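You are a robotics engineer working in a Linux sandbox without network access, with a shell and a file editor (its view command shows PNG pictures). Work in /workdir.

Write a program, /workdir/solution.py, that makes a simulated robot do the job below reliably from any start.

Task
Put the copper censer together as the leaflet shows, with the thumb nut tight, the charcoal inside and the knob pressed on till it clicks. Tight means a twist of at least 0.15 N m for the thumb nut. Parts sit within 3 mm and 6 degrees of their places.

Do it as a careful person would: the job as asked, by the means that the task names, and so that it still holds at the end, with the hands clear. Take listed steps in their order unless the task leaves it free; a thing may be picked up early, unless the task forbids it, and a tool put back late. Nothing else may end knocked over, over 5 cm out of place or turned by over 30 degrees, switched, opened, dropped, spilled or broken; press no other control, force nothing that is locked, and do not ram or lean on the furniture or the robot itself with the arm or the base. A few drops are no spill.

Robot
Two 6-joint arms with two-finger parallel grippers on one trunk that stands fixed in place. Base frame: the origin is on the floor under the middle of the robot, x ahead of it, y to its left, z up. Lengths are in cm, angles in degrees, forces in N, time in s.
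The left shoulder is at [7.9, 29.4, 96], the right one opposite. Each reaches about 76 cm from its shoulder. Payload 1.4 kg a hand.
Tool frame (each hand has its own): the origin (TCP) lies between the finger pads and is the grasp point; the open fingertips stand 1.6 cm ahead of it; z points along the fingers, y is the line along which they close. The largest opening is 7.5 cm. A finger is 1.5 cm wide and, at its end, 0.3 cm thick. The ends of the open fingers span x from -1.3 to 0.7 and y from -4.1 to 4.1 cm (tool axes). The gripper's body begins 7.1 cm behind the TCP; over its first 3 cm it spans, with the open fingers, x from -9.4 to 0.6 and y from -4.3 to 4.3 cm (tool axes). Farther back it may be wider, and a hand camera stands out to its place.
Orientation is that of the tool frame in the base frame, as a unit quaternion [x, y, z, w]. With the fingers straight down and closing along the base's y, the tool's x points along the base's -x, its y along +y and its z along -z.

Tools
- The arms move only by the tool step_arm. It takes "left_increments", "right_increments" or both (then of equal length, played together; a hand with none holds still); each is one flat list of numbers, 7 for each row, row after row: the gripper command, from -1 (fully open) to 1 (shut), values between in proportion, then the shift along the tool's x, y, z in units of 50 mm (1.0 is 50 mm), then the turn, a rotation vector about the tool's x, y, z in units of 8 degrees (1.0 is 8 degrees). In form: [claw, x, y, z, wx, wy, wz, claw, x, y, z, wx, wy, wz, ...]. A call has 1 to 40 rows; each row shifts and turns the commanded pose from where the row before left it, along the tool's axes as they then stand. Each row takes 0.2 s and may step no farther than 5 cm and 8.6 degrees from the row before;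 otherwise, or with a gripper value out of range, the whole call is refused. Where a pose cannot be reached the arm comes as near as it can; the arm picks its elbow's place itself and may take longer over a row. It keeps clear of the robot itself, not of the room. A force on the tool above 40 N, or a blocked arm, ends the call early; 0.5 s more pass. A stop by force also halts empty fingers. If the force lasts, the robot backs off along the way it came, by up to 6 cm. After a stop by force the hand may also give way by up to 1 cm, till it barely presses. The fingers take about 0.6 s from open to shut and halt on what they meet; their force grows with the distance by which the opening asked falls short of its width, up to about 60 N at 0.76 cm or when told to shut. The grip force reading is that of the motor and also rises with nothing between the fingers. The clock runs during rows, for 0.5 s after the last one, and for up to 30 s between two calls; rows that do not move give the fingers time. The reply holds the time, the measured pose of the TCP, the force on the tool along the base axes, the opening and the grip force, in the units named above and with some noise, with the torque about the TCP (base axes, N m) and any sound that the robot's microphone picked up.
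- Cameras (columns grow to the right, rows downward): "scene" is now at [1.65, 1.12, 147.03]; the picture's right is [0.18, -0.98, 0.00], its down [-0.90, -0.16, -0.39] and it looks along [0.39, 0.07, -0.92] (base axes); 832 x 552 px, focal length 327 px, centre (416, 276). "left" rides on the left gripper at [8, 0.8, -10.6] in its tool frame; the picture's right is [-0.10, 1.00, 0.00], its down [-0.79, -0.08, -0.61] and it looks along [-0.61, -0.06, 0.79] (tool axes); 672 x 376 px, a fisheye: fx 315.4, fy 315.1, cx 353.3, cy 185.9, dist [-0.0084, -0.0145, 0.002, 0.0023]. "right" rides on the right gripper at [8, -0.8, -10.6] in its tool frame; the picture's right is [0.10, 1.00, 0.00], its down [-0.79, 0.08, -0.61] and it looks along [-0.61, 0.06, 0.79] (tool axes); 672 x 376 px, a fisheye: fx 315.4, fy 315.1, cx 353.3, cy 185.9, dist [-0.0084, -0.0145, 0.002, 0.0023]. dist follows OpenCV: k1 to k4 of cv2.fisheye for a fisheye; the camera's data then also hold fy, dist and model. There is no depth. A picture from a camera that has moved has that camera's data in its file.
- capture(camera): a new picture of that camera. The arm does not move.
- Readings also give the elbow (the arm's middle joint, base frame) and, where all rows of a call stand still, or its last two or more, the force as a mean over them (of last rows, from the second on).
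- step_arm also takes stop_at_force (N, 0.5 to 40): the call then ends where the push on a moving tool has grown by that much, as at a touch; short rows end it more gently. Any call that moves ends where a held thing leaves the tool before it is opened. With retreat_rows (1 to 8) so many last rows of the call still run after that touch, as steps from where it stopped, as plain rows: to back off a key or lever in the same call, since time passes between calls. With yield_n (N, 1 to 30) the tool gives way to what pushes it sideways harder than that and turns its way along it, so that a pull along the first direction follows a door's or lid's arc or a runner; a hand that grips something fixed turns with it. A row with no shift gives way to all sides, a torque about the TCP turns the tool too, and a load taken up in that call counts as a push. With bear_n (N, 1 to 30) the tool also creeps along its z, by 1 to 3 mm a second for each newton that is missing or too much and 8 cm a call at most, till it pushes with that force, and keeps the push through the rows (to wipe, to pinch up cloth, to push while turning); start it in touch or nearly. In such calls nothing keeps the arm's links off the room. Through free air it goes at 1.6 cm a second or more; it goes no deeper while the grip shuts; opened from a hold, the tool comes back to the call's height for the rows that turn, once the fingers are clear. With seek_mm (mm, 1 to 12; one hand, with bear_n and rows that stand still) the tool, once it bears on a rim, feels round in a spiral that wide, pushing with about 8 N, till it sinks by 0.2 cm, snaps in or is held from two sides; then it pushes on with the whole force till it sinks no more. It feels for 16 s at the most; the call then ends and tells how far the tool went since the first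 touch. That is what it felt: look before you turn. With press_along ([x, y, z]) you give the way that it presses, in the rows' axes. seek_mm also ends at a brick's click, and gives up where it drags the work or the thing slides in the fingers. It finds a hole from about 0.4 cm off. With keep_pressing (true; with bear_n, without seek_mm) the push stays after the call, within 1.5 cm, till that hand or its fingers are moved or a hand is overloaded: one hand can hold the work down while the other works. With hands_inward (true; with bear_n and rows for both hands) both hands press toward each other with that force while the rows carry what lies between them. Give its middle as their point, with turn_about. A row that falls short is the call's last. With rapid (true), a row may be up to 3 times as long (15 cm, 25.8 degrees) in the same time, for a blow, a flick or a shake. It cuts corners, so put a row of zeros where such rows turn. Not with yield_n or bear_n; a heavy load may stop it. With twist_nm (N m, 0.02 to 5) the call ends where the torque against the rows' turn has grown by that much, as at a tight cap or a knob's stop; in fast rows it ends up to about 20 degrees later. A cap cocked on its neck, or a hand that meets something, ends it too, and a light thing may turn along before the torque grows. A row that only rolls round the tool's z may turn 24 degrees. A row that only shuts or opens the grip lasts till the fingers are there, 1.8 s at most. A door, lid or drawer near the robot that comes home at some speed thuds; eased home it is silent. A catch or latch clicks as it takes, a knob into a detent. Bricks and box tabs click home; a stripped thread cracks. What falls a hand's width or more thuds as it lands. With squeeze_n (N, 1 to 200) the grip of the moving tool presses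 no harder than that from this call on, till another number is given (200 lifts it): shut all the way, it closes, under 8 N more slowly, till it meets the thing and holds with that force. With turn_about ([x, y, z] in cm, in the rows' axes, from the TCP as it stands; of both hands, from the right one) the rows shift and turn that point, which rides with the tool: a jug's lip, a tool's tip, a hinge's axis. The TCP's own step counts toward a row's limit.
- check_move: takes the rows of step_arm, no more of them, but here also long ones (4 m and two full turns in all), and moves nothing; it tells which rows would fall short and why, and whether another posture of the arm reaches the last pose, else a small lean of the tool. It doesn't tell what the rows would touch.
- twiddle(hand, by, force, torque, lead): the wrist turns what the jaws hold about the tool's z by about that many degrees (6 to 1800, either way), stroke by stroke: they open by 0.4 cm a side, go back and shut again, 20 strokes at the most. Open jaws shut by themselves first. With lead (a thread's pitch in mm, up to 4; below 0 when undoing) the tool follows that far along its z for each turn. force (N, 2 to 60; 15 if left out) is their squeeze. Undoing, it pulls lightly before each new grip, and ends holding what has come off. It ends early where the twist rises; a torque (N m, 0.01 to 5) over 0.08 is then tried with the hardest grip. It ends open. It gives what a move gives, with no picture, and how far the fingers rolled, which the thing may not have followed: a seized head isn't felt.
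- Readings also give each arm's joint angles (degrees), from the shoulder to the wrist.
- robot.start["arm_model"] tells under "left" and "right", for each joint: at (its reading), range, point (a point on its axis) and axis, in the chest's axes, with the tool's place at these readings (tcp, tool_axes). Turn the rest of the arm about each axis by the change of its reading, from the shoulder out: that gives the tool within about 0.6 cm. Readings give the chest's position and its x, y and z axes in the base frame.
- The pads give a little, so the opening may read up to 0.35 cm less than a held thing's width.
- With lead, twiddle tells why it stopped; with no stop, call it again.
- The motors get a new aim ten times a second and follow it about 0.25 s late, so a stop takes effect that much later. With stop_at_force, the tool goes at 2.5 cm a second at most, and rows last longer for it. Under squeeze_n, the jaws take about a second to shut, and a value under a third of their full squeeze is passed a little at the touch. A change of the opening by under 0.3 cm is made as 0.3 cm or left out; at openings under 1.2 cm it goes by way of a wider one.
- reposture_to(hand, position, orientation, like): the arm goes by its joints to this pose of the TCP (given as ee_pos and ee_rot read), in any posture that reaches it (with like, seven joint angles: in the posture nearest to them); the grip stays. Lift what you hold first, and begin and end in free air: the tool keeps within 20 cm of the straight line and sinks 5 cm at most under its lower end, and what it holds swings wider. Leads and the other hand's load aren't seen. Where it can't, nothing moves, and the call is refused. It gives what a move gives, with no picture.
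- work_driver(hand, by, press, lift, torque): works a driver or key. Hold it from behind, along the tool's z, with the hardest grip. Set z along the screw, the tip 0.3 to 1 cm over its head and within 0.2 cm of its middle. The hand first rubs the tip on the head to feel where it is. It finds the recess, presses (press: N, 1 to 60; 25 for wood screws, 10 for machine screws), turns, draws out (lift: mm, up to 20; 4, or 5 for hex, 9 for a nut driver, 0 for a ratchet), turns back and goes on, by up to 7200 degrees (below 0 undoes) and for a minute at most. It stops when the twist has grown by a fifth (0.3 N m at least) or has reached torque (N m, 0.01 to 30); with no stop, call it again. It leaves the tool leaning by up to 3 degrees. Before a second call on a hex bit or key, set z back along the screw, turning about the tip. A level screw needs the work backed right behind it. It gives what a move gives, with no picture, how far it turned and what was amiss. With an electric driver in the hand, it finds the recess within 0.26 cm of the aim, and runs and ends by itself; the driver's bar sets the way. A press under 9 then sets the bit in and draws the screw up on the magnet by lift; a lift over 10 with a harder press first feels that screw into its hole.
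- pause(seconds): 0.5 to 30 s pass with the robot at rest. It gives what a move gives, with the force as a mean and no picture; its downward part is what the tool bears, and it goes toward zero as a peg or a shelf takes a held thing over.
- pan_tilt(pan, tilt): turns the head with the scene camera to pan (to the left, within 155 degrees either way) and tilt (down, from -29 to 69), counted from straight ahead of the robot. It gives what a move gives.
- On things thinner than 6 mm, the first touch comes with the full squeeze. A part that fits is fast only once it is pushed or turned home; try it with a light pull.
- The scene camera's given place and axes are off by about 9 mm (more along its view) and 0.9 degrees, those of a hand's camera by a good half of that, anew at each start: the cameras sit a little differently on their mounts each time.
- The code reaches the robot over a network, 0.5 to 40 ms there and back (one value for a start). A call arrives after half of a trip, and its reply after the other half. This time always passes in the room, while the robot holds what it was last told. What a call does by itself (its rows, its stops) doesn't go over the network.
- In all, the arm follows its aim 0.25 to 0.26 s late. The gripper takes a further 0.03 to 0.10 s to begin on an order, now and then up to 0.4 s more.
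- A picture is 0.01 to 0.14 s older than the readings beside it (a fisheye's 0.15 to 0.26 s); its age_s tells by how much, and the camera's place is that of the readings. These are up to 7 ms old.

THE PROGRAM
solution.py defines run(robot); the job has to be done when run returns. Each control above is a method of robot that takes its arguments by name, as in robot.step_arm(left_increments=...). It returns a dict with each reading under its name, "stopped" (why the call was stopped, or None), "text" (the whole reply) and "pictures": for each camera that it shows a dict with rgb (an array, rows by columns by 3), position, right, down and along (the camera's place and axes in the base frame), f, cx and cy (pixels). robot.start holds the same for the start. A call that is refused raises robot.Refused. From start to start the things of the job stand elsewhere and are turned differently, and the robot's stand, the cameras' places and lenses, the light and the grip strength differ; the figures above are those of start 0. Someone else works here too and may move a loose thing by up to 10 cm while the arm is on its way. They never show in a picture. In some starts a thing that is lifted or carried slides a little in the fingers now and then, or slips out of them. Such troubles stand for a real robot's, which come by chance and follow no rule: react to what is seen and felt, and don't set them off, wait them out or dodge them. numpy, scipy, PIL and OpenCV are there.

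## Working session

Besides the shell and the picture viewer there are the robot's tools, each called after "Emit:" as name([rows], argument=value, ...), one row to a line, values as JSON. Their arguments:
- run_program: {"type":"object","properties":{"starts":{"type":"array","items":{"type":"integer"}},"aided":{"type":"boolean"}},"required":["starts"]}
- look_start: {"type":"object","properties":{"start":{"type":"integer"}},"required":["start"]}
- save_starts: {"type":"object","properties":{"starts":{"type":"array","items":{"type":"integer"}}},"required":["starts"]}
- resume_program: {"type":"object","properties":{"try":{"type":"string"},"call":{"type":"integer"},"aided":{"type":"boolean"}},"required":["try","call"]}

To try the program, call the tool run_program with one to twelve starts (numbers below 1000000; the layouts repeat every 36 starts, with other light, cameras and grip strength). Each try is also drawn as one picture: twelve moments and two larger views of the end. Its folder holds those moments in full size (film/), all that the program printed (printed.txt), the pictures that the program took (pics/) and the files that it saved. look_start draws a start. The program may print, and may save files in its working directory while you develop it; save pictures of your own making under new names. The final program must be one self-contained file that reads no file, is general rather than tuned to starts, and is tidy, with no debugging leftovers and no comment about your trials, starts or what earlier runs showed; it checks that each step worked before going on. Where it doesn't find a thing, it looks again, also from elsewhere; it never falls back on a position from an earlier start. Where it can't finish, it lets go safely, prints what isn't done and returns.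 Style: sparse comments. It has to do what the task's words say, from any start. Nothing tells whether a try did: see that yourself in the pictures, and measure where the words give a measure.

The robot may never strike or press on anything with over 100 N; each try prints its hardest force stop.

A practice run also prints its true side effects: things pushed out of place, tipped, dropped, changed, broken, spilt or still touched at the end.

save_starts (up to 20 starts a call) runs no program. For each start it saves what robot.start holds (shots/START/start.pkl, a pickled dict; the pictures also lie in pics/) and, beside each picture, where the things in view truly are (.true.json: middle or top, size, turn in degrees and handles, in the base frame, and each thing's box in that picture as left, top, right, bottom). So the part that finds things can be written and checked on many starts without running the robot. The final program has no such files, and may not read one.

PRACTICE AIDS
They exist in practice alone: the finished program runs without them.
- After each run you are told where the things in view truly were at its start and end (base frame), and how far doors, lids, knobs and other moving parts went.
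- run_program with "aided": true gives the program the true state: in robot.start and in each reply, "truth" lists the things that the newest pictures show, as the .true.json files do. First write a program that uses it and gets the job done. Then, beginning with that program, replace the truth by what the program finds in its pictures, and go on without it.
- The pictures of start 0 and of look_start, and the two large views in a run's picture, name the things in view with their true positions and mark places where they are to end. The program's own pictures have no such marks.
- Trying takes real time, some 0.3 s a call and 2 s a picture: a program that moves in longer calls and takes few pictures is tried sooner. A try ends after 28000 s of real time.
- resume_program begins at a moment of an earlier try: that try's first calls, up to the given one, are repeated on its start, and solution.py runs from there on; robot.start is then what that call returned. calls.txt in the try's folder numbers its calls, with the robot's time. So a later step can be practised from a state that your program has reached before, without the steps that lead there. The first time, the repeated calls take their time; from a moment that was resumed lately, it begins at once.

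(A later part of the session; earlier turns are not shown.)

Emit:
run_program(starts=[0], aided=true)

```text
start 0: the program ran to its end; ended at 79 s after 88 calls; force stops 0; side effects: none; picture: runs/004_start0/film.png
truly, at the start (base frame, cm): onyx censer foot middle [55.6, 14.9, 78.7], turned 86.0 degrees; turned stem middle [44.8, 19.5, 76.0], turned -1.0 degrees; brass ash dish middle [36.1, 17.7, 74.6], turned 154.0 degrees; copper bowl middle [45.1, 30.5, 76.5], turned 70.0 degrees; iron fire pan middle [39.6, -17.7, 75.6], turned 86.0 degrees; charcoal disc middle [35.7, -3.3, 74.6], turned 47.0 degrees; pierced lid middle [52.1, -9.7, 77.2], turned -58.0 degrees; thumb nut middle [40.6, -11.6, 74.7], turned -116.0 degrees; wooden knob middle [39.8, 5.0, 75.2], turned 122.0 degrees; leaflet middle [74.5, 7.3, 87.3], turned -91.0 degrees
truly, at the end (base frame, cm): onyx censer foot middle [55.6, 14.9, 78.7], turned 86.0 degrees; turned stem middle [44.8, 19.5, 76.0], turned -1.0 degrees; brass ash dish middle [36.1, 17.7, 74.6], turned 154.0 degrees; copper bowl middle [45.1, 30.5, 76.5], turned 70.0 degrees; iron fire pan middle [39.6, -17.7, 75.6], turned 86.0 degrees; charcoal disc middle [35.7, -3.3, 74.6], turned 47.0 degrees; pierced lid middle [52.1, -9.7, 77.2], turned -58.0 degrees; thumb nut middle [40.6, -11.6, 74.7], turned -116.0 degrees; wooden knob middle [39.8, 5.0, 75.2], turned 122.0 degrees
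 92.15] [5.0, -0.8, 1.8]
z+1mm [46.14  9.77 92.16] [3.7, -1.6, 0.5]
z+1mm [46.15  9.77 92.17] [2.1, -1.1, 0.2]
z+1mm [46.16  9.76 92.18] [-1.3, 1.0, -1.4]
z+1mm [46.16  9.76 92.21] [-2.9, 1.8, -1.3]
z+1mm [46.14  9.75 92.21] [-1.3, 0.7, -2.1]
z+1mm [46.11  9.76 92.23] [-0.6, 1.1, -2.0]
z+1mm [46.1   9.76 92.42] [-3.0, 2.2, -3.6]
move left [36.1 17.7 83.6] err [-0.83 -0.51  0.15] [0.8  2.06 1.15] F [3.1, -1.5, -1.2] None [] 0.9
move left [36.1 17.7 82.6] err [-0.14 -0.03 -0.25] [-1.84  1.04 -1.09] F [4.3, -1.1, -1.4] None [] 1.0
move left [44.8 19.5 85. ] err [ 2.04 -0.56  1.68] [-0.11 -8.26  1.26] F [-3.9, 0.8, -0.7] None [] 0.9
move left [44.8 19.5 84. ] err [-2.79  0.54 -1.16] [-0.52  9.13 -0.26] F [4.6, -0.7, -1.0] None [] 0.9
move left [45.1 30.5 85.5] err [ 1.92 -0.09  1.65] [ 1.38 -7.8   0.8 ] F [-5.2, -0.3, -0.8] None [] 0.6
move left [45.1 30.5 84.5] err [-2.11 -0.25 -1.21] [-0.52  7.74 -0.73] F [3.9, -1.8, -0.7] None [] 1.0
move left [55.6 14.9 87.7] err [-0.3   2.58  1.61] [ -1.72 -11.02  -1.61] F [-2.5, 0.8, 0.2] None [] 1.0
move left [55.6 14.9 86.7] err [-2.36  0.47 -1.89] [ 1.37  6.93 -0.23] F [5.3, -1.4, 0.1] None [] 0.6
move left [39.8  5.  84.2] err [ 1.91 -0.31  0.83] [ 0.   -5.84  0.11] F [-5.4, 4.9, -0.4] None [] 0.7
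move left [39.8  5.  83.2] err [-1.48  0.09 -1.52] [ 1.23  5.63 -0.15] F [3.4, -2.7, -0.6] None [] 0.6
move left [ 35  30 100] err [-0.38 -0.18 -0.21] [-0.46 -5.04  2.52] F [-1.6, -0.9, -1.8] None [] 1.2
move right [ 35 -15  95] err [-0.72 -0.5   0.06] [-0.46  0.8   1.03] F [-5.3, -2.5, -2.3] None [] 1.2
move right [35.7 -3.3 81.6] err [ 0.46 -0.25  0.37] [ 0.    0.34 -0.11] F [-4.3, -4.5, 0.4] None [] 1.0
move right [35.7 -3.3 81.6] err [-0.18  0.33 -1.45] [-1.    2.34  0.21] F [3.4, 4.1, -1.0] None [] 0.9
move right [ 40.6 -11.6  81.7] err [1.49 0.43 1.53] [ 1.38 -6.88 -2.75] F [-4.1, -1.8, 0.4] None [] 0.7
move right [ 40.6 -11.6  81.7] err [-1.63 -0.35 -1.03] [-0.05  6.57  1.06] F [4.2, 2.0, -1.5] None [] 0.5
move right [ 39.6 -17.7  82.6] err [1.32 0.36 1.01] [-0.11 -6.31 -0.34] F [-5.0, -1.8, -0.1] None [] 0.7
move right [ 39.6 -17.7  82.6] err [-1.81 -0.52 -0.92] [-0.36  7.27  1.33] F [4.7, 0.0, -1.4] None [] 0.5
move right [52.1 -9.7 84.2] err [ 1.14 -0.59  2.35] [ 0.92 -9.64  0.  ] F [-5.5, -2.7, -0.6] None [] 0.7
move right [52.1 -9.7 84.2] err [-2.59 -0.26 -2.08] [-1.01  8.32  0.68] F [6.0, 1.5, -2.0] None [] 0.5
move right [ 35 -30 100] err [-0.53  0.49 -1.16] [-0.34 -4.01 -2.06] F [-0.4, 1.3, -3.1] None [] 1.0
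```

```bash
cd /workdir; sed -n 25,80p runs/004_start0/printed.txt; ls runs/004_start0/pics runs/004_start0; python3 -c "
from PIL import Image
import glob
fs=sorted(glob.glob('runs/004_start0/pics/*_left.png'))[1:5]
W=Image.new('RGB',(1344*1,752*1))
for k,f in enumerate(fs): W.paste(Image.open(f).rotate(180),((k%2)*672,(k//2)*376))
W=W.resize((2016,1128),Image.LANCZOS)
W.save('pics/m1.png')
"
```

```text
move left [58 19 90] err [ 0.07 -0.08  0.36] [ 0.02 -0.65 -0.11] F [-4.2, 0.8, -0.6] None [] 0.3
dict_keys(['stopped', 'text', 'taken', 'truth', 'pictures']) 1.2641656398773193
move left [58  7 90] err [-0.43  1.36 -0.47] [-0.92  1.46 -2.2 ] F [-4.3, 1.8, -0.5] None [] 0.6
move left [58  7 90] err [-0.65  1.51 -1.23] [-0.17  2.27 -1.33] F [3.1, -0.5, 0.8] None [] 0.4
dict_keys(['stopped', 'text', 'taken', 'truth', 'pictures']) 0.719343900680542
move left [58 -4 90] err [-0.36 12.2  -0.56] [-0.67  1.1  -1.21] F [-0.4, 1.2, -0.4] None [] 0.3
move left [58 -4 90] err [-0.17 11.78  0.25] [-1.26 -0.18 -1.22] F [-2.3, 1.2, 0.7] None [] 0.3
dict_keys(['stopped', 'text', 'taken', 'truth', 'pictures']) 0.654799222946167
move left [58  7 85] err [-1.09  0.53 -0.7 ] [ 1.06  2.85 -0.  ] F [-1.8, 1.2, 1.2] None [] 0.5
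move left [45 10 95] err [ 1.5  -0.17 -3.2 ] [ 1.95 -2.41  0.34] F [3.0, -0.6, -1.2] None [] 0.7
zero [46.35  9.82 91.84] [2.8, -1.1, 0.0]
zero [46.35  9.8  91.86] [2.9, -0.9, -1.1]
zero [46.34  9.79 91.87] [3.0, -1.6, -0.7]
zero [46.34  9.78 91.88] [2.8, -0.8, -0.7]
y+1mm [46.33  9.79 91.88] [5.9, -2.7, 0.2]
y+1mm [46.32  9.81 91.94] [8.7, -3.2, -0.1]
y+1mm [46.2   9.89 91.95] [8.5, -3.5, 1.6]
y+1mm [46.21  9.9  91.96] [4.9, -2.5, 0.0]
y+1mm [46.22  9.94 91.96] [7.7, -4.1, 1.1]
y+1mm [46.2  10.   92.07] [8.2, -3.6, 1.7]
y+1mm [46.11 10.08 92.04] [8.7, -4.1, 1.2]
y+1mm [45.9  10.21 92.11] [8.4, -4.2, 1.3]
y-1mm [45.9  10.2  92.12] [8.0, -3.3, 1.5]
y-1mm [45.89 10.12 92.13] [5.9, -2.9, 1.7]
y-1mm [45.88 10.1  92.14] [6.0, -2.6, 0.6]
y-1mm [45.86 10.04 92.13] [3.5, -1.5, 0.0]
y-1mm [45.86 10.02 92.14] [2.1, -0.3, -0.6]
y-1mm [45.86  9.99 92.15] [0.0, 0.5, -0.7]
y-1mm [45.93  9.96 92.23] [-2.6, 1.3, -3.0]
y-1mm [45.94  9.94 92.25] [-1.9, 0.8, -1.5]
z-1mm [45.94  9.94 92.26] [-1.6, 0.9, -1.6]
z-1mm [45.95  9.92 92.27] [-2.4, 2.3, -1.8]
z-1mm [45.95  9.92 92.27] [-2.3, -0.1, -1.8]
z-1mm [45.95  9.91 92.27] [-1.0, 0.7, -1.3]
z-1mm [45.93  9.91 92.27] [1.6, 0.2, -0.9]
z-1mm [45.96  9.88 92.26] [2.5, 0.5, -0.1]
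z-1mm [46.01  9.85 92.25] [3.2, -0.5, 0.9]
z-1mm [46.11  9.8  92.15] [6.0, -3.0, 2.5]
z+1mm [46.13  9.78 92.15] [5.0, -0.8, 1.8]
z+1mm [46.14  9.77 92.16] [3.7, -1.6, 0.5]
z+1mm [46.15  9.77 92.17] [2.1, -1.1, 0.2]
z+1mm [46.16  9.76 92.18] [-1.3, 1.0, -1.4]
z+1mm [46.16  9.76 92.21] [-2.9, 1.8, -1.3]
z+1mm [46.14  9.75 92.21] [-1.3, 0.7, -2.1]
z+1mm [46.11  9.76 92.23] [-0.6, 1.1, -2.0]
z+1mm [46.1   9.76 92.42] [-3.0, 2.2, -3.6]
move left [36.1 17.7 83.6] err [-0.83 -0.51  0.15] [0.8  2.06 1.15] F [3.1, -1.5, -1.2] None [] 0.9
move left [36.1 17.7 82.6] err [-0.14 -0.03 -0.25] [-1.84  1.04 -1.09] F [4.3, -1.1, -1.4] None [] 1.0
move left [44.8 19.5 85. ] err [ 2.04 -0.56  1.68] [-0.11 -8.26  1.26] F [-3.9, 0.8, -0.7] None [] 0.9
move left [44.8 19.5 84. ] err [-2.79  0.54 -1.16] [-0.52  9.13 -0.26] F [4.6, -0.7, -1.0] None [] 0.9
move left [45.1 30.5 85.5] err [ 1.92 -0.09  1.65] [ 1.38 -7.8   0.8 ] F [-5.2, -0.3, -0.8] None [] 0.6
move left [45.1 30.5 84.5] err [-2.11 -0.25 -1.21] [-0.52  7.74 -0.73] F [3.9, -1.8, -0.7] None [] 1.0
move left [55.6 14.9 87.7] err [-0.3   2.58  1.61] [ -1.72 -11.02  -1.61] F [-2.5, 0.8, 0.2] None [] 1.0
move left [55.6 14.9 86.7] err [-2.36  0.47 -1.89] [ 1.37  6.93 -0.23] F [5.3, -1.4, 0.1] None [] 0.6
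move left [39.8  5.  84.2] err [ 1.91 -0.31  0.83] [ 0.   -5.84  0.11] F [-5.4, 4.9, -0.4] None [] 0.7
move left [39.8  5.  83.2] err [-1.48  0.09 -1.52] [ 1.23  5.63 -0.15] F [3.4, -2.7, -0.6] None [] 0.6
runs/004_start0:
calls.txt
film
film.png
log.pkl
pics
printed.txt
solution.py

runs/004_start0/pics:
000_left.json
000_left.png
000_right.json
000_right.png
000_scene.json
000_scene.png
004_left.json
004_left.png
008_left.json
008_left.png
011_left.json
011_left.png
013_left.json
013_left.png
058_left.json
058_left.png
061_left.json
061_left.png
063_left.json
063_left.png
065_left.json
065_left.png
067_left.json
067_left.png
070_left.json
070_left.png
072_left.json
072_left.png
074_left.json
074_left.png
077_left.json
077_left.png
079_left.json
079_left.png
084_right.json
084_right.png
086_right.json
086_right.png
089_right.json
089_right.png
091_right.json
091_right.png
093_right.json
093_right.png
095_right.json
095_right.png
098_right.json
098_right.png
100_right.json
100_right.png
```

View /workdir/pics/m1.png

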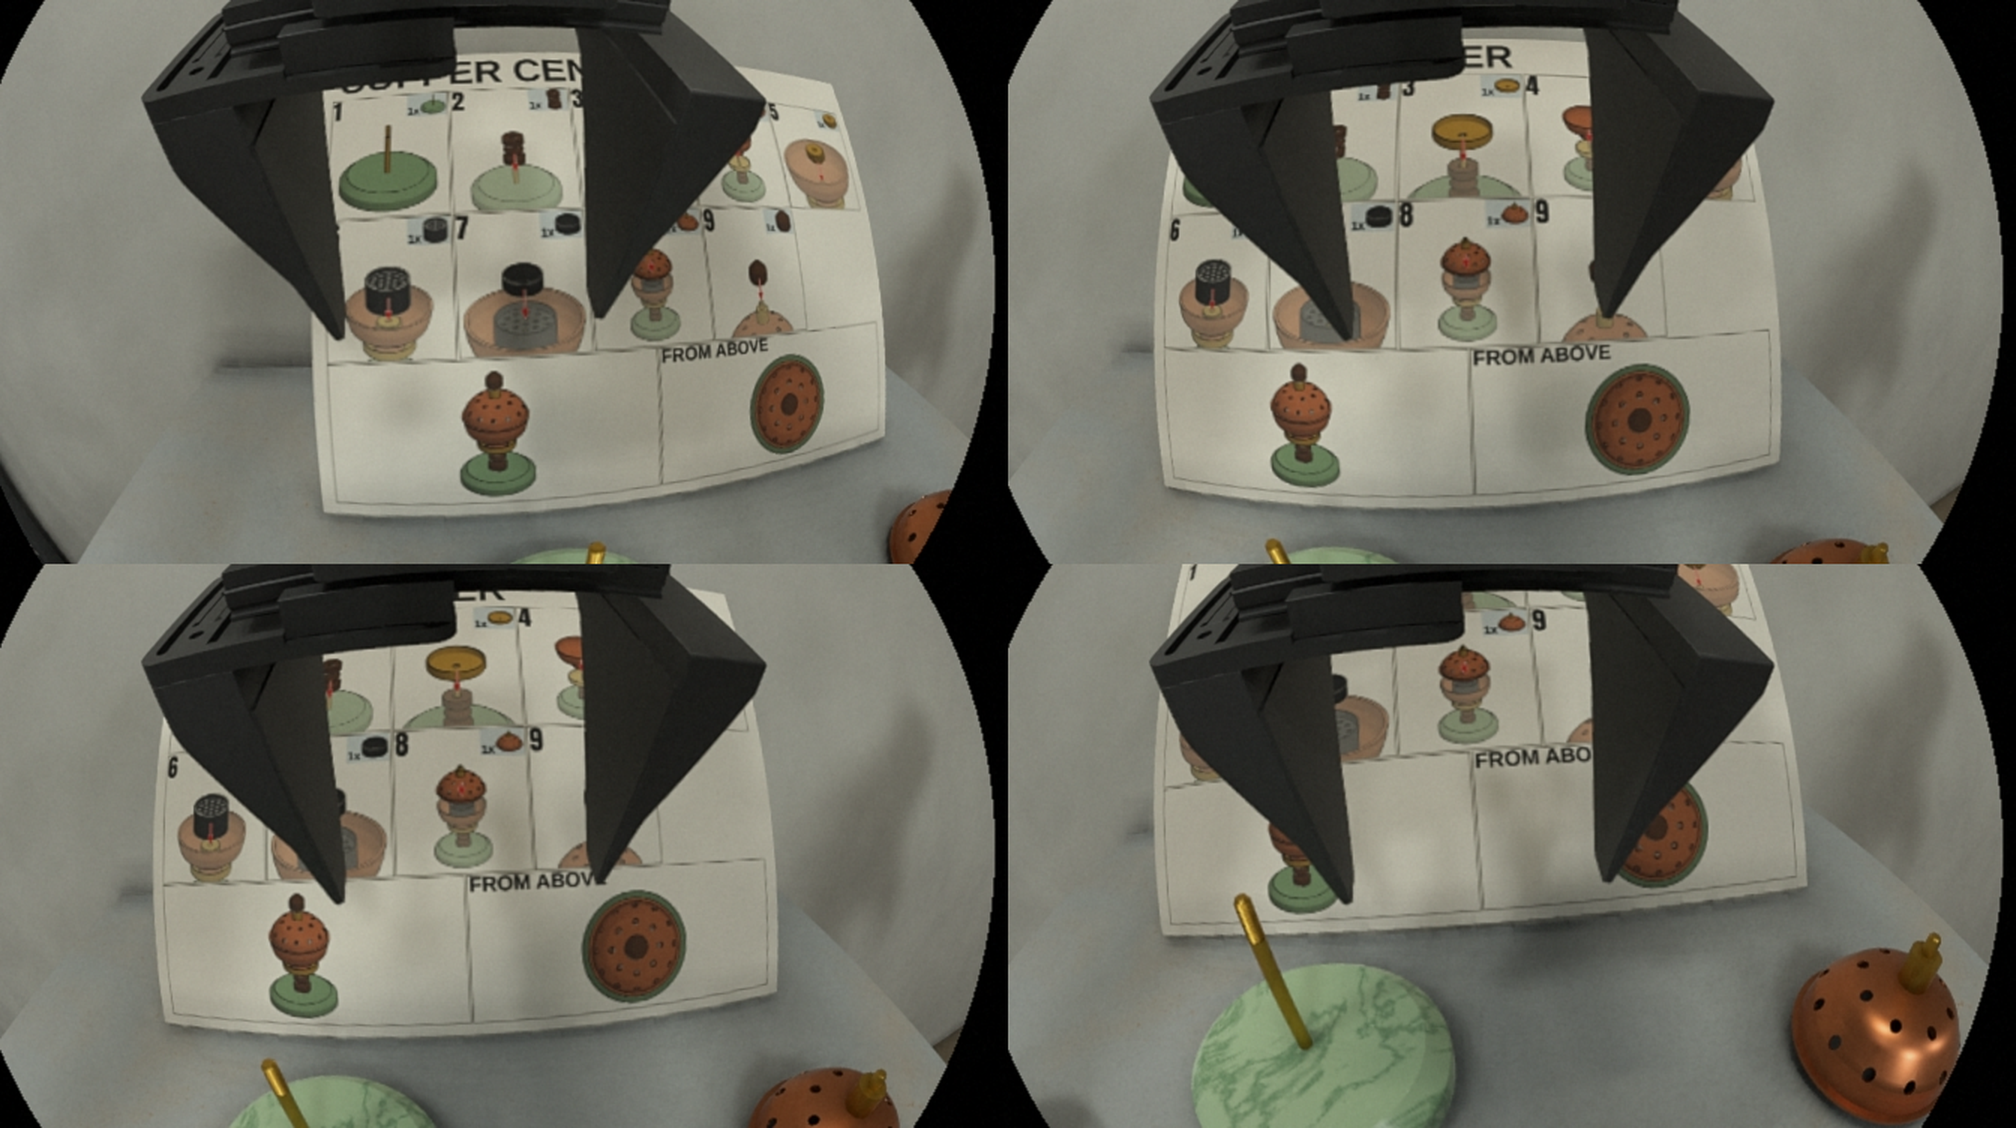

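```bash
cd /workdir; cat > dev/mont.py <<'E'
import sys,glob
from PIL import Image, ImageDraw
def mont(fs,out='pics/m1.png',cols=3,rot=True,scale=1.0,crop=None):
    ims=[]
    for f in fs:
        im=Image.open(f).convert('RGB')
        if crop: im=im.crop(crop)
        if rot and 'scene' not in f: im=im.rotate(180)
        if scale!=1: im=im.resize((int(im.width*scale),int(im.height*scale)),Image.LANCZOS)
        ImageDraw.Draw(im).text((3,3),f.split('/')[-1],fill=(255,255,0))
        ims.append(im)
    w=max(i.width for i in ims);h=max(i.height for i in ims)
    W=Image.new('RGB',(w*min(cols,len(ims)),h*((len(ims)+cols-1)//cols)))
    for k,i in enumerate(ims): W.paste(i,((k%cols)*w,(k//cols)*h))
    W.save(out)
if __name__=='__main__':
    mont(sys.argv[1:],rot=False)
E
python3 -c "
import sys,glob; sys.path.insert(0,'dev')
from mont import *
mont(sorted(glob.glob('runs/004_start0/pics/*_left.png'))[5:14],'pics/m1.png')
mont(sorted(glob.glob('runs/004_start0/pics/*_right.png'))[1:],'pics/m2.png')
"
```

```text
(no output)
```

View /workdir/pics/m1.png

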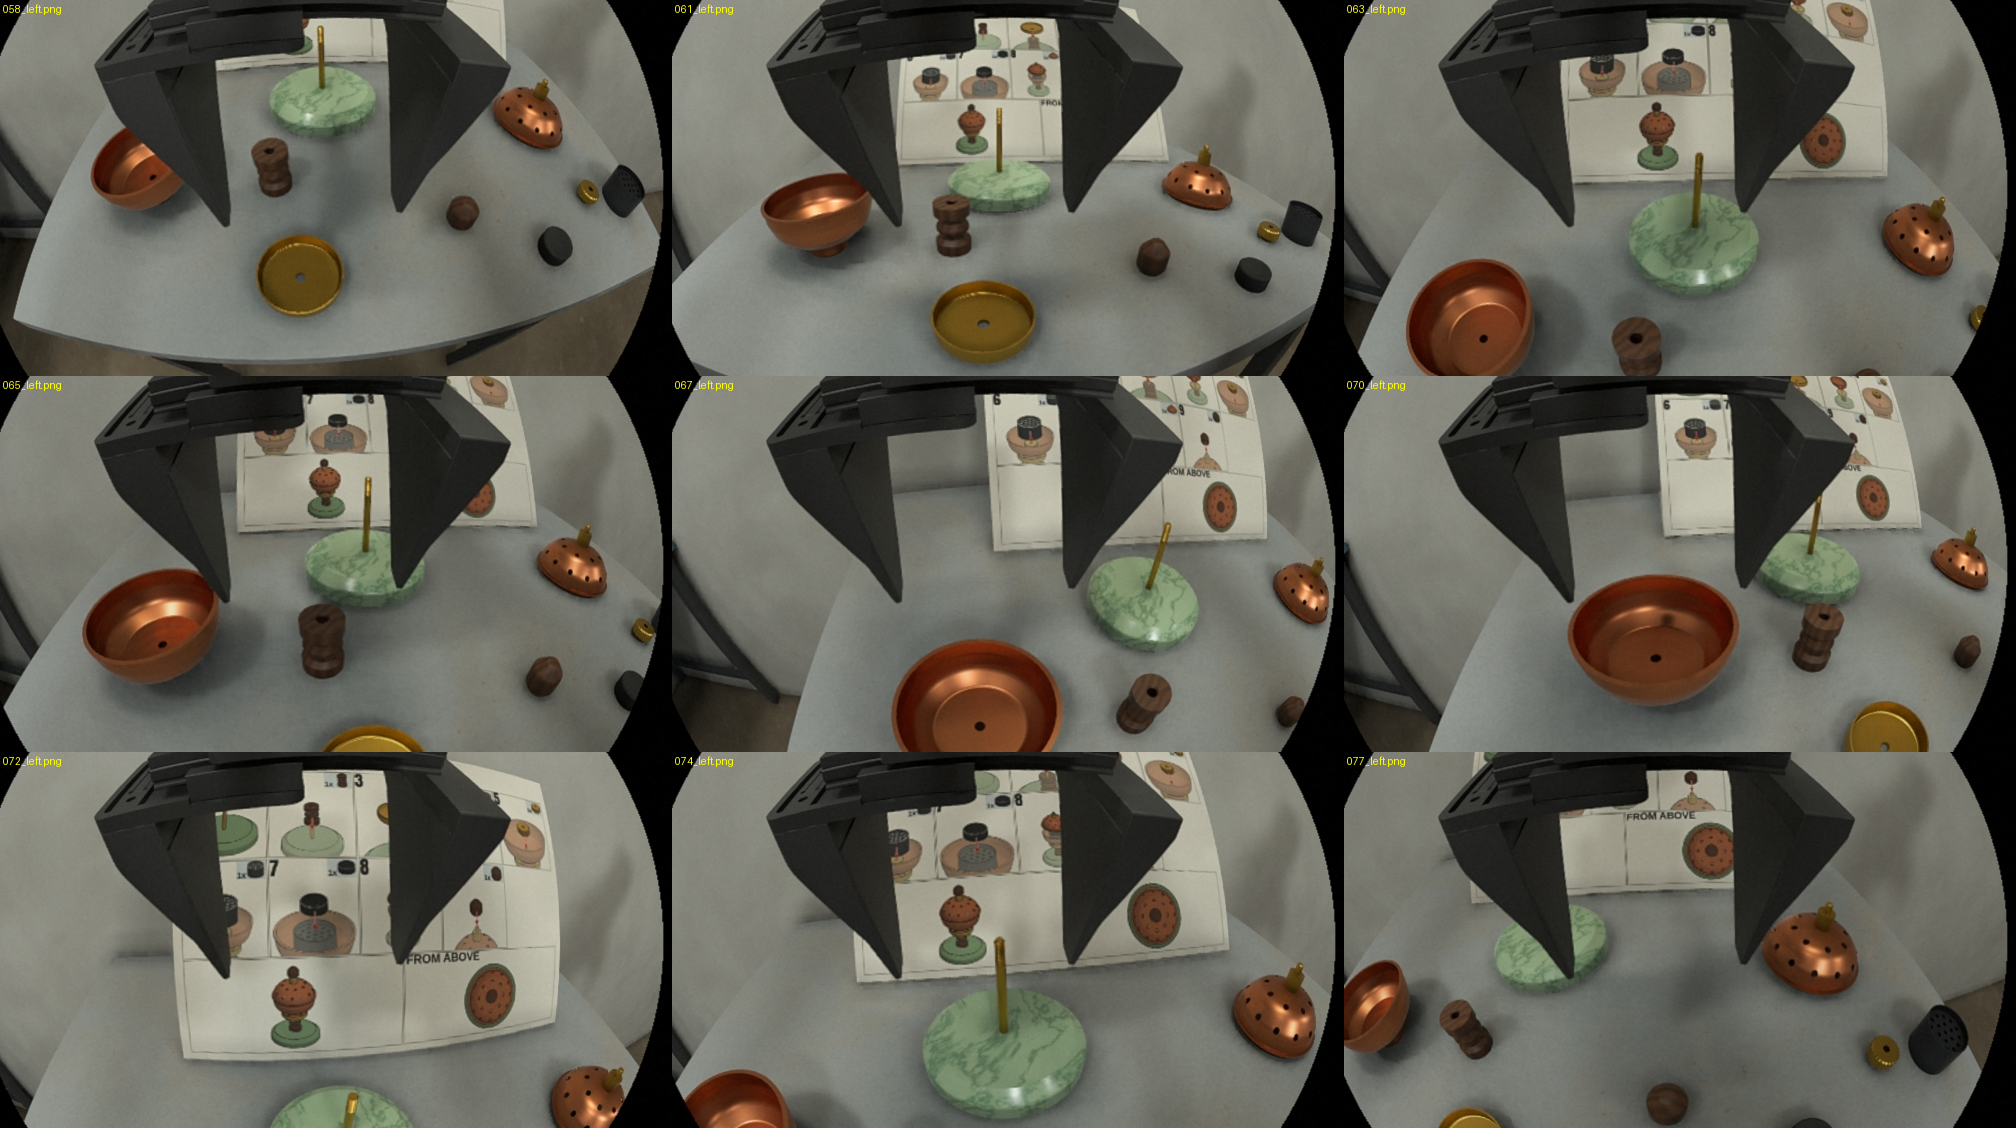

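View /workdir/pics/m2.png

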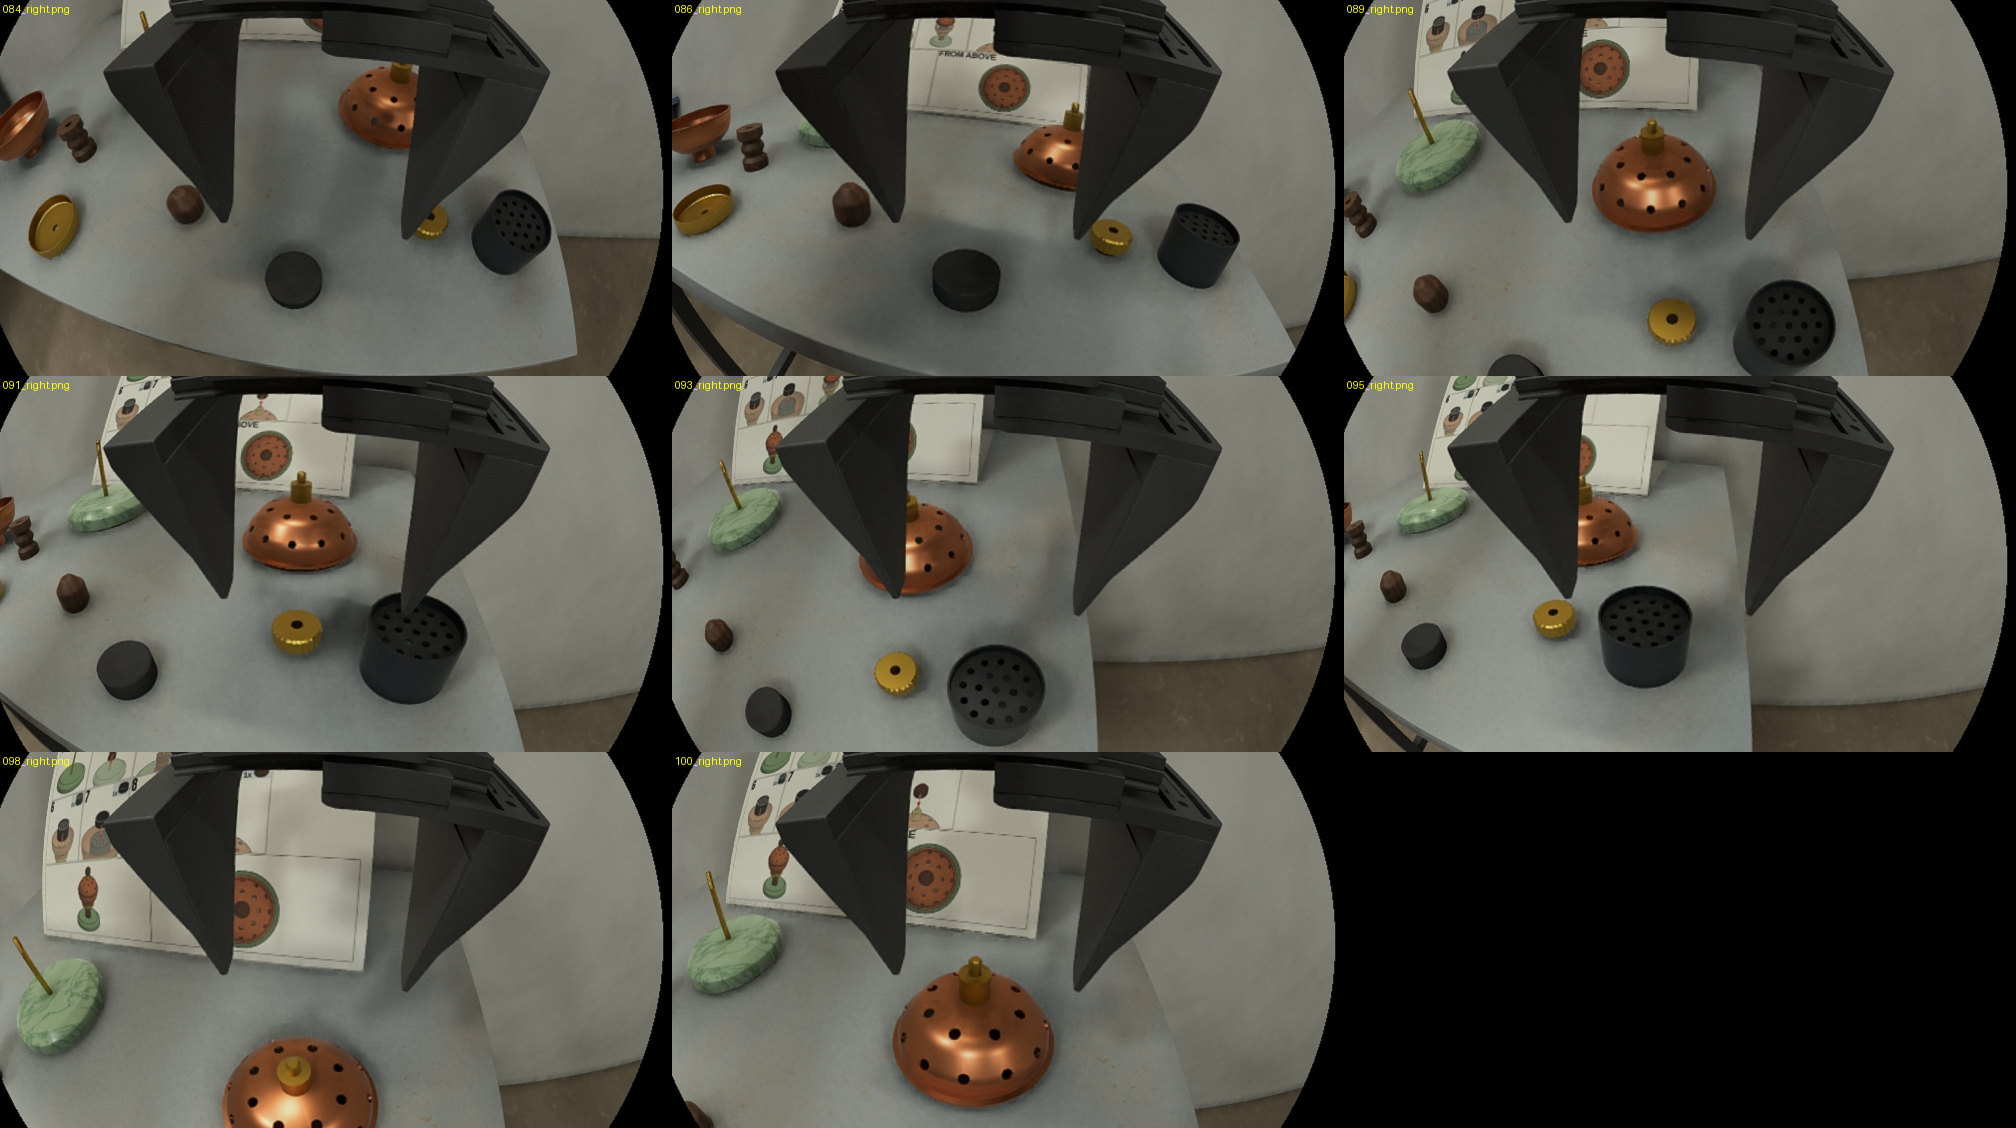

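```bash
cd /workdir
cat > dev/base.py <<'E'
import time, pickle
import numpy as np, cv2
from scipy.spatial.transform import Rotation as Rot
np.set_printoptions(precision=2, suppress=True, linewidth=160)
J6=[0,1,3,4,5,6]
def down(yaw=0.0, pitch=0.0, roll=0.0):
    R0 = np.diag([-1.0, 1.0, -1.0])
    return Rot.from_euler('ZYX', [yaw, -pitch, roll], degrees=True).as_matrix() @ R0
def rotm(v): return cv2.Rodrigues(np.asarray(v,float))[0]
def rotv(R): return Rot.from_matrix(R).as_rotvec()
class Kin:
    def __init__(s, m):
        s.q0=np.array(m['at'])[J6]; s.pt=np.array(m['point'])[J6]+[0,0,96]; ax=np.array(m['axis'])[J6]
        s.ax=ax/np.linalg.norm(ax,axis=1)[:,None]; s.lim=np.array(m['range'])[J6]
        s.p=np.array(m['tcp'])+[0,0,96]; s.R=Rot.from_matrix(np.array(m['tool_axes']).T).as_matrix()
    def fk(s,q,jac=False):
        R=np.eye(3); t=np.zeros(3); A=[];P=[]
        for a,p,d in zip(s.ax,s.pt,np.radians(q-s.q0)):
            A.append(R@a);P.append(R@p+t)
            Q=rotm(a*d); t=t+R@(p-Q@p); R=R@Q
        p=R@s.p+t
        if jac:
            A=np.array(A); return p,R@s.R,np.vstack([np.cross(A,p-np.array(P)).T,A.T])
        return p,R@s.R
    def ik(s,p,R,q):
        q=np.array(q,float)
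        for i in range(60):
            p0,R0,J=s.fk(q,True); W=np.array([1,1,1,20,20,20.])
            e=np.r_[p-p0,rotv(R@R0.T)]*W; J=J*W[:,None]
            if np.abs(e).max()<1e-4: break
            d=np.degrees(np.linalg.solve(J.T@J+0.05*np.eye(6),J.T@e)); q+=d*min(1,15/np.abs(d).max())
        return q
class Bot:
    def __init__(s, robot):
        s.robot = robot; s.r = robot.start; s.claw = {'left': -1.0, 'right': -1.0}; s.log=[]
        s.K={h:Kin(robot.start['arm_model'][h]) for h in s.claw}
        s.qc={h:s.K[h].q0.copy() for h in s.claw}
    def pose(s, h):
        return np.array(s.r[h+'_ee_pos'], float), Rot.from_quat(s.r[h+'_ee_rot']).as_matrix()
    def q(s,h): return np.array(s.r[h+'_joint angles'])[J6]
    def tau(s,h):
        J=s.K[h].fk(s.q(h),True)[2]
        return J.T@np.r_[np.array(s.r[h+'_wrist_force'])/100,s.r[h+'_ft_torque']]
    def call(s, name, **k):
        t=time.time()
        r = getattr(s.robot, name)(**k)
        if 'left_ee_pos' in r: s.r = r
        s.log.append((name,k,r,{h:v.copy() for h,v in s.qc.items()}))
        s.dt=time.time()-t
        return r
    def rowsq(s,h,qs):
        out=[]; p0,R0=s.K[h].fk(s.qc[h])
        for q in qs:
            p,R=s.K[h].fk(q)
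            out+=[s.claw[h],*(R0.T@(p-p0)/5),*(np.degrees(rotv(R0.T@R))/8)]; p0,R0=p,R
        s.qc[h]=np.array(qs[-1],float)
        return [float(v) for v in out]
    def path(s,h,q,n=None):
        q0=s.qc[h]; n=n or int(np.abs(q-q0).sum()/5+1)
        return [q0+(q-q0)*(i+1)/n for i in range(n)]
    def goq(s,h,q,n=None,**k):
        qs=s.path(h,q,n)
        for i in range(0,len(qs),40):
            s.call('step_arm',**{h+'_increments':s.rowsq(h,qs[i:i+40])},**k)
E
cat dev/base.py > solution.py; cat >> solution.py <<'E'

def run(robot):
    b = Bot(robot)
    for h,sg in (('left',1),('right',-1)):
        q=b.K[h].ik(np.array([36,sg*14,94.]),down(-sg*30,20),b.q(h))
        p,R=b.K[h].fk(q)
        r=b.call('reposture_to',hand=h,position=p.tolist(),orientation=Rot.from_matrix(R).as_quat().tolist(),like=np.insert(q,2,0).tolist())
        b.qc[h]=q
        print(h,q,b.q(h)-q,b.tau(h),r['t'])
    print(b.call('check_move',left_increments=[-1,0,0,-1,0,0,0]*8))
    q0={h:b.qc[h].copy() for h in b.qc}
    for j,st in enumerate([.15,.2,.2,.8,.8,.8]):
        for k in list(range(1,11))+list(range(9,-11,-1))+list(range(-9,1)):
            kw={}
            for h in q0:
                q=q0[h].copy(); q[j]+=k*st
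                kw[h+'_increments']=b.rowsq(h,[q])
            b.call('step_arm',**kw)
    pickle.dump(b.log, open('log.pkl','wb'))
E
```

```text
(no output)
```

Emit:
run_program(starts=[0,1])

```text
start 0: the program ran to its end; ended at 183 s after 243 calls; force stops 0; side effects: none; picture: runs/005_start0/film.png
truly, at the start (base frame, cm): onyx censer foot middle [55.6, 14.9, 78.7], turned 86.0 degrees; turned stem middle [44.8, 19.5, 76.0], turned -1.0 degrees; brass ash dish middle [36.1, 17.7, 74.6], turned 154.0 degrees; copper bowl middle [45.1, 30.5, 76.5], turned 70.0 degrees; iron fire pan middle [39.6, -17.7, 75.6], turned 86.0 degrees; charcoal disc middle [35.7, -3.3, 74.6], turned 47.0 degrees; pierced lid middle [52.1, -9.7, 77.2], turned -58.0 degrees; thumb nut middle [40.6, -11.6, 74.7], turned -116.0 degrees; wooden knob middle [39.8, 5.0, 75.2], turned 122.0 degrees; leaflet middle [74.5, 7.3, 87.3], turned -91.0 degrees
truly, at the end (base frame, cm): onyx censer foot middle [55.6, 14.9, 78.7], turned 86.0 degrees; turned stem middle [44.8, 19.5, 76.0], turned -1.0 degrees; brass ash dish middle [36.1, 17.7, 74.6], turned 154.0 degrees; copper bowl middle [45.1, 30.5, 76.5], turned 70.0 degrees; iron fire pan middle [39.6, -17.7, 75.6], turned 86.0 degrees; charcoal disc middle [35.7, -3.3, 74.6], turned 47.0 degrees; pierced lid middle [52.1, -9.7, 77.2], turned -58.0 degrees; thumb nut middle [40.6, -11.6, 74.7], turned -116.0 degrees; wooden knob middle [39.8, 5.0, 75.2], turned 122.0 degrees; leaflet middle [74.5, 7.3, 87.3], turned -91.0 degrees
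left [ 27.97   6.6  106.61  46.8   89.31  -1.9 ] [-0.17  1.2  -1.01  3.8   0.49  2.8 ] [ 0.08 -0.24 -0.94 -0.65 -0.03  0.08] 0.9
right [ 27.97   6.61 106.6   46.79  89.31  -1.9 ] [ 0.03 -0.81 -1.3   2.01  0.29 -1.7 ] [ 0.03 -0.39 -0.49 -0.1   0.   -0.05] 2.3
{'stopped': None, 'text': 'left hand would fall short: row 4, 5, 6, 7, 8 (row 4: joint 4 at its end (1 is at the shoulder); short by 1.2 cm and 0.0 degrees; no clear posture reaches the last pose from here)', 'left hand would fall short': 'row 4, 5, 6, 7, 8 (row 4: joint 4 at its end (1 is at the shoulder); short by 1.2 cm and 0.0 degrees; no clear posture reaches the last pose from here)', 'pictures': {}}

start 1: the program ran to its end; ended at 178 s after 243 calls; force stops 0; side effects: none; picture: runs/005_start1/film.png
truly, at the start (base frame, cm): onyx censer foot middle [47.8, 1.7, 78.7], turned -133.0 degrees; turned stem middle [35.6, 10.2, 76.0], turned -147.0 degrees; brass ash dish middle [39.8, 26.3, 74.6], turned -175.0 degrees; copper bowl middle [49.9, 18.0, 76.5], turned 3.0 degrees; iron fire pan middle [39.6, -17.8, 75.6], turned 17.0 degrees; charcoal disc middle [58.7, -10.5, 74.6], turned 128.0 degrees; pierced lid middle [61.9, -27.8, 77.2], turned 167.0 degrees; thumb nut middle [48.6, -10.8, 74.7], turned 46.0 degrees; wooden knob middle [36.4, 20.2, 75.2], turned 100.0 degrees
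truly, at the end (base frame, cm): onyx censer foot middle [47.8, 1.7, 78.7], turned -133.0 degrees; turned stem middle [35.6, 10.2, 76.0], turned -147.0 degrees; brass ash dish middle [39.8, 26.3, 74.6], turned -175.0 degrees; copper bowl middle [49.9, 18.0, 76.5], turned 3.0 degrees; iron fire pan middle [39.6, -17.8, 75.6], turned 17.0 degrees; charcoal disc middle [58.7, -10.5, 74.6], turned 128.0 degrees; pierced lid middle [61.9, -27.8, 77.2], turned 167.0 degrees; thumb nut middle [48.6, -10.8, 74.7], turned 46.0 degrees; wooden knob middle [36.4, 20.2, 75.2], turned 100.0 degrees; leaflet middle [74.2, 1.0, 87.3], turned -90.0 degrees
left [ 27.98   6.58 106.62  46.8   89.31  -1.9 ] [-0.58  1.82 -1.12  4.5  -0.01  3.6 ] [-0.36 -0.09 -1.64 -1.35  0.19  0.  ] 1.0
right [ 27.97   6.6  106.61  46.8   89.31  -1.9 ] [ 0.43  1.3  -1.31  3.6   0.19  4.  ] [ 0.02 -0.53 -1.82 -1.23 -0.03  0.08] 1.9
{'stopped': None, 'text': 'left hand would fall short: row 4, 5, 6, 7, 8 (row 4: joint 4 at its end (1 is at the shoulder); short by 1.2 cm and 0.0 degrees; no clear posture reaches the last pose from here)', 'left hand would fall short': 'row 4, 5, 6, 7, 8 (row 4: joint 4 at its end (1 is at the shoulder); short by 1.2 cm and 0.0 degrees; no clear posture reaches the last pose from here)', 'pictures': {}}
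```

```bash
cd /workdir; python3 -c "import matplotlib; print(matplotlib.__version__)"; python3 -c "import numba" ; python3 -c "import cv2,scipy,numpy; print(cv2.__version__,scipy.__version__,numpy.__version__)"
cat > dev/plot.py <<'E'
import numpy as np, cv2
COL=[(255,0,0),(0,140,0),(0,0,255),(200,0,200),(0,160,200),(160,160,0),(0,0,0),(120,120,120)]
def panel(series,title='',w=330,h=260,line=True):
    im=np.full((h,w,3),255,np.uint8)
    X=np.concatenate([np.asarray(s[0],float) for s in series]);Y=np.concatenate([np.asarray(s[1],float) for s in series])
    x0,x1,y0,y1=np.nanmin(X),np.nanmax(X)+1e-9,np.nanmin(Y),np.nanmax(Y)+1e-9
    f=lambda x,y:(int(40+(x-x0)/(x1-x0)*(w-50)),int(h-20-(y-y0)/(y1-y0)*(h-40)))
    for v in np.linspace(y0,y1,5):
        cv2.line(im,f(x0,v),f(x1,v),(225,225,225)); cv2.putText(im,f'{v:.2f}',(0,f(x0,v)[1]+3),0,.35,(0,0,0))
    for v in np.linspace(x0,x1,5):
        cv2.line(im,f(v,y0),f(v,y1),(225,225,225)); cv2.putText(im,f'{v:.1f}',(f(v,y0)[0]-14,h-5),0,.35,(0,0,0))
    for k,(x,y) in enumerate(series):
        P=[f(a,b) for a,b in zip(x,y) if np.isfinite(a+b)]
        for i,p in enumerate(P):
            cv2.circle(im,p,2,COL[k%8],-1)
            if i and line: cv2.line(im,P[i-1],p,COL[k%8],1,cv2.LINE_AA)
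    cv2.putText(im,title,(45,13),0,.45,(0,0,0)); return im
def grid(ps,cols,out):
    while len(ps)%cols: ps.append(np.full_like(ps[0],255))
    cv2.imwrite(out,np.vstack([np.hstack(ps[i:i+cols]) for i in range(0,len(ps),cols)]))
E
cat > /tmp/a.py <<'E'
import sys; sys.path.insert(0,'dev')
from base import *; from plot import *
S=[[] for j in range(6)];T=[[] for j in range(6)]
for run,st in (('005_start0',0),('005_start1',1)):
    log=pickle.load(open(f'runs/{run}/log.pkl','rb')); s0=pickle.load(open(f'shots/{st}/start.pkl','rb'))
    L=[l for l in log if l[0]=='step_arm']
    for h in ('left','right'):
        K=Kin(s0['arm_model'][h])
        qc=np.array([l[3][h] for l in L]); q=np.array([l[2][h+'_joint angles'] for l in L])[:,J6]
        tau=np.array([K.fk(a,True)[2].T@np.r_[np.array(l[2][h+'_wrist_force'])/100,l[2][h+'_ft_torque']] for a,l in zip(q,L)])
        print(h,'fk err',np.abs([K.fk(a)[0]-l[2][h+'_ee_pos'] for a,l in zip(q,L)]).max(0))
        print(' kp',[np.polyfit(np.radians(qc-q)[:,j],tau[:,j],1).round(2).tolist() for j in range(6)])
        for j in range(6):
            sl=slice(40*j,40*j+40); S[j].append((qc[sl,j]-qc[-1,j],q[sl,j]-qc[-1,j])); T[j].append(((qc-q)[:,j],tau[:,j]))
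grid([panel(S[j],f'J{j} q vs qc') for j in range(6)]+[panel(T[j],f'J{j} tau vs qc-q',line=False) for j in range(6)],6,'pics/m1.png')
E
python3 /tmp/a.py
```

```text
4.12.0 1.16.1 2.3.5
left fk err [0.07 0.06 0.06]
 kp [[-25.58, -0.01], [-1.43, -0.07], [-55.21, 0.3], [11.68, 0.05], [-4.38, 0.02], [-3.58, -0.0]]
right fk err [0.08 0.05 0.07]
 kp [[-33.77, -0.02], [-5.69, -0.1], [-58.74, 0.43], [2.79, 0.16], [-4.09, 0.03], [-3.5, -0.01]]
left fk err [0.06 0.07 0.07]
 kp [[-24.57, -0.02], [2.25, -0.06], [-69.18, 0.4], [13.48, 0.06], [-1.99, 0.03], [-2.92, -0.0]]
right fk err [0.07 0.06 0.05]
 kp [[-24.14, -0.04], [5.82, -0.07], [-67.12, 0.3], [12.79, -0.03], [-2.5, 0.03], [-3.22, -0.01]]Traceback (most recent call last):
  File "<string>", line 1, in <module>
    import matplotlib; print(matplotlib.__version__)
    ^^^^^^^^^^^^^^^^^
ModuleNotFoundError: No module named 'matplotlib'
Traceback (most recent call last):
  File "<string>", line 1, in <module>
    import numba
ModuleNotFoundError: No module named 'numba'
```

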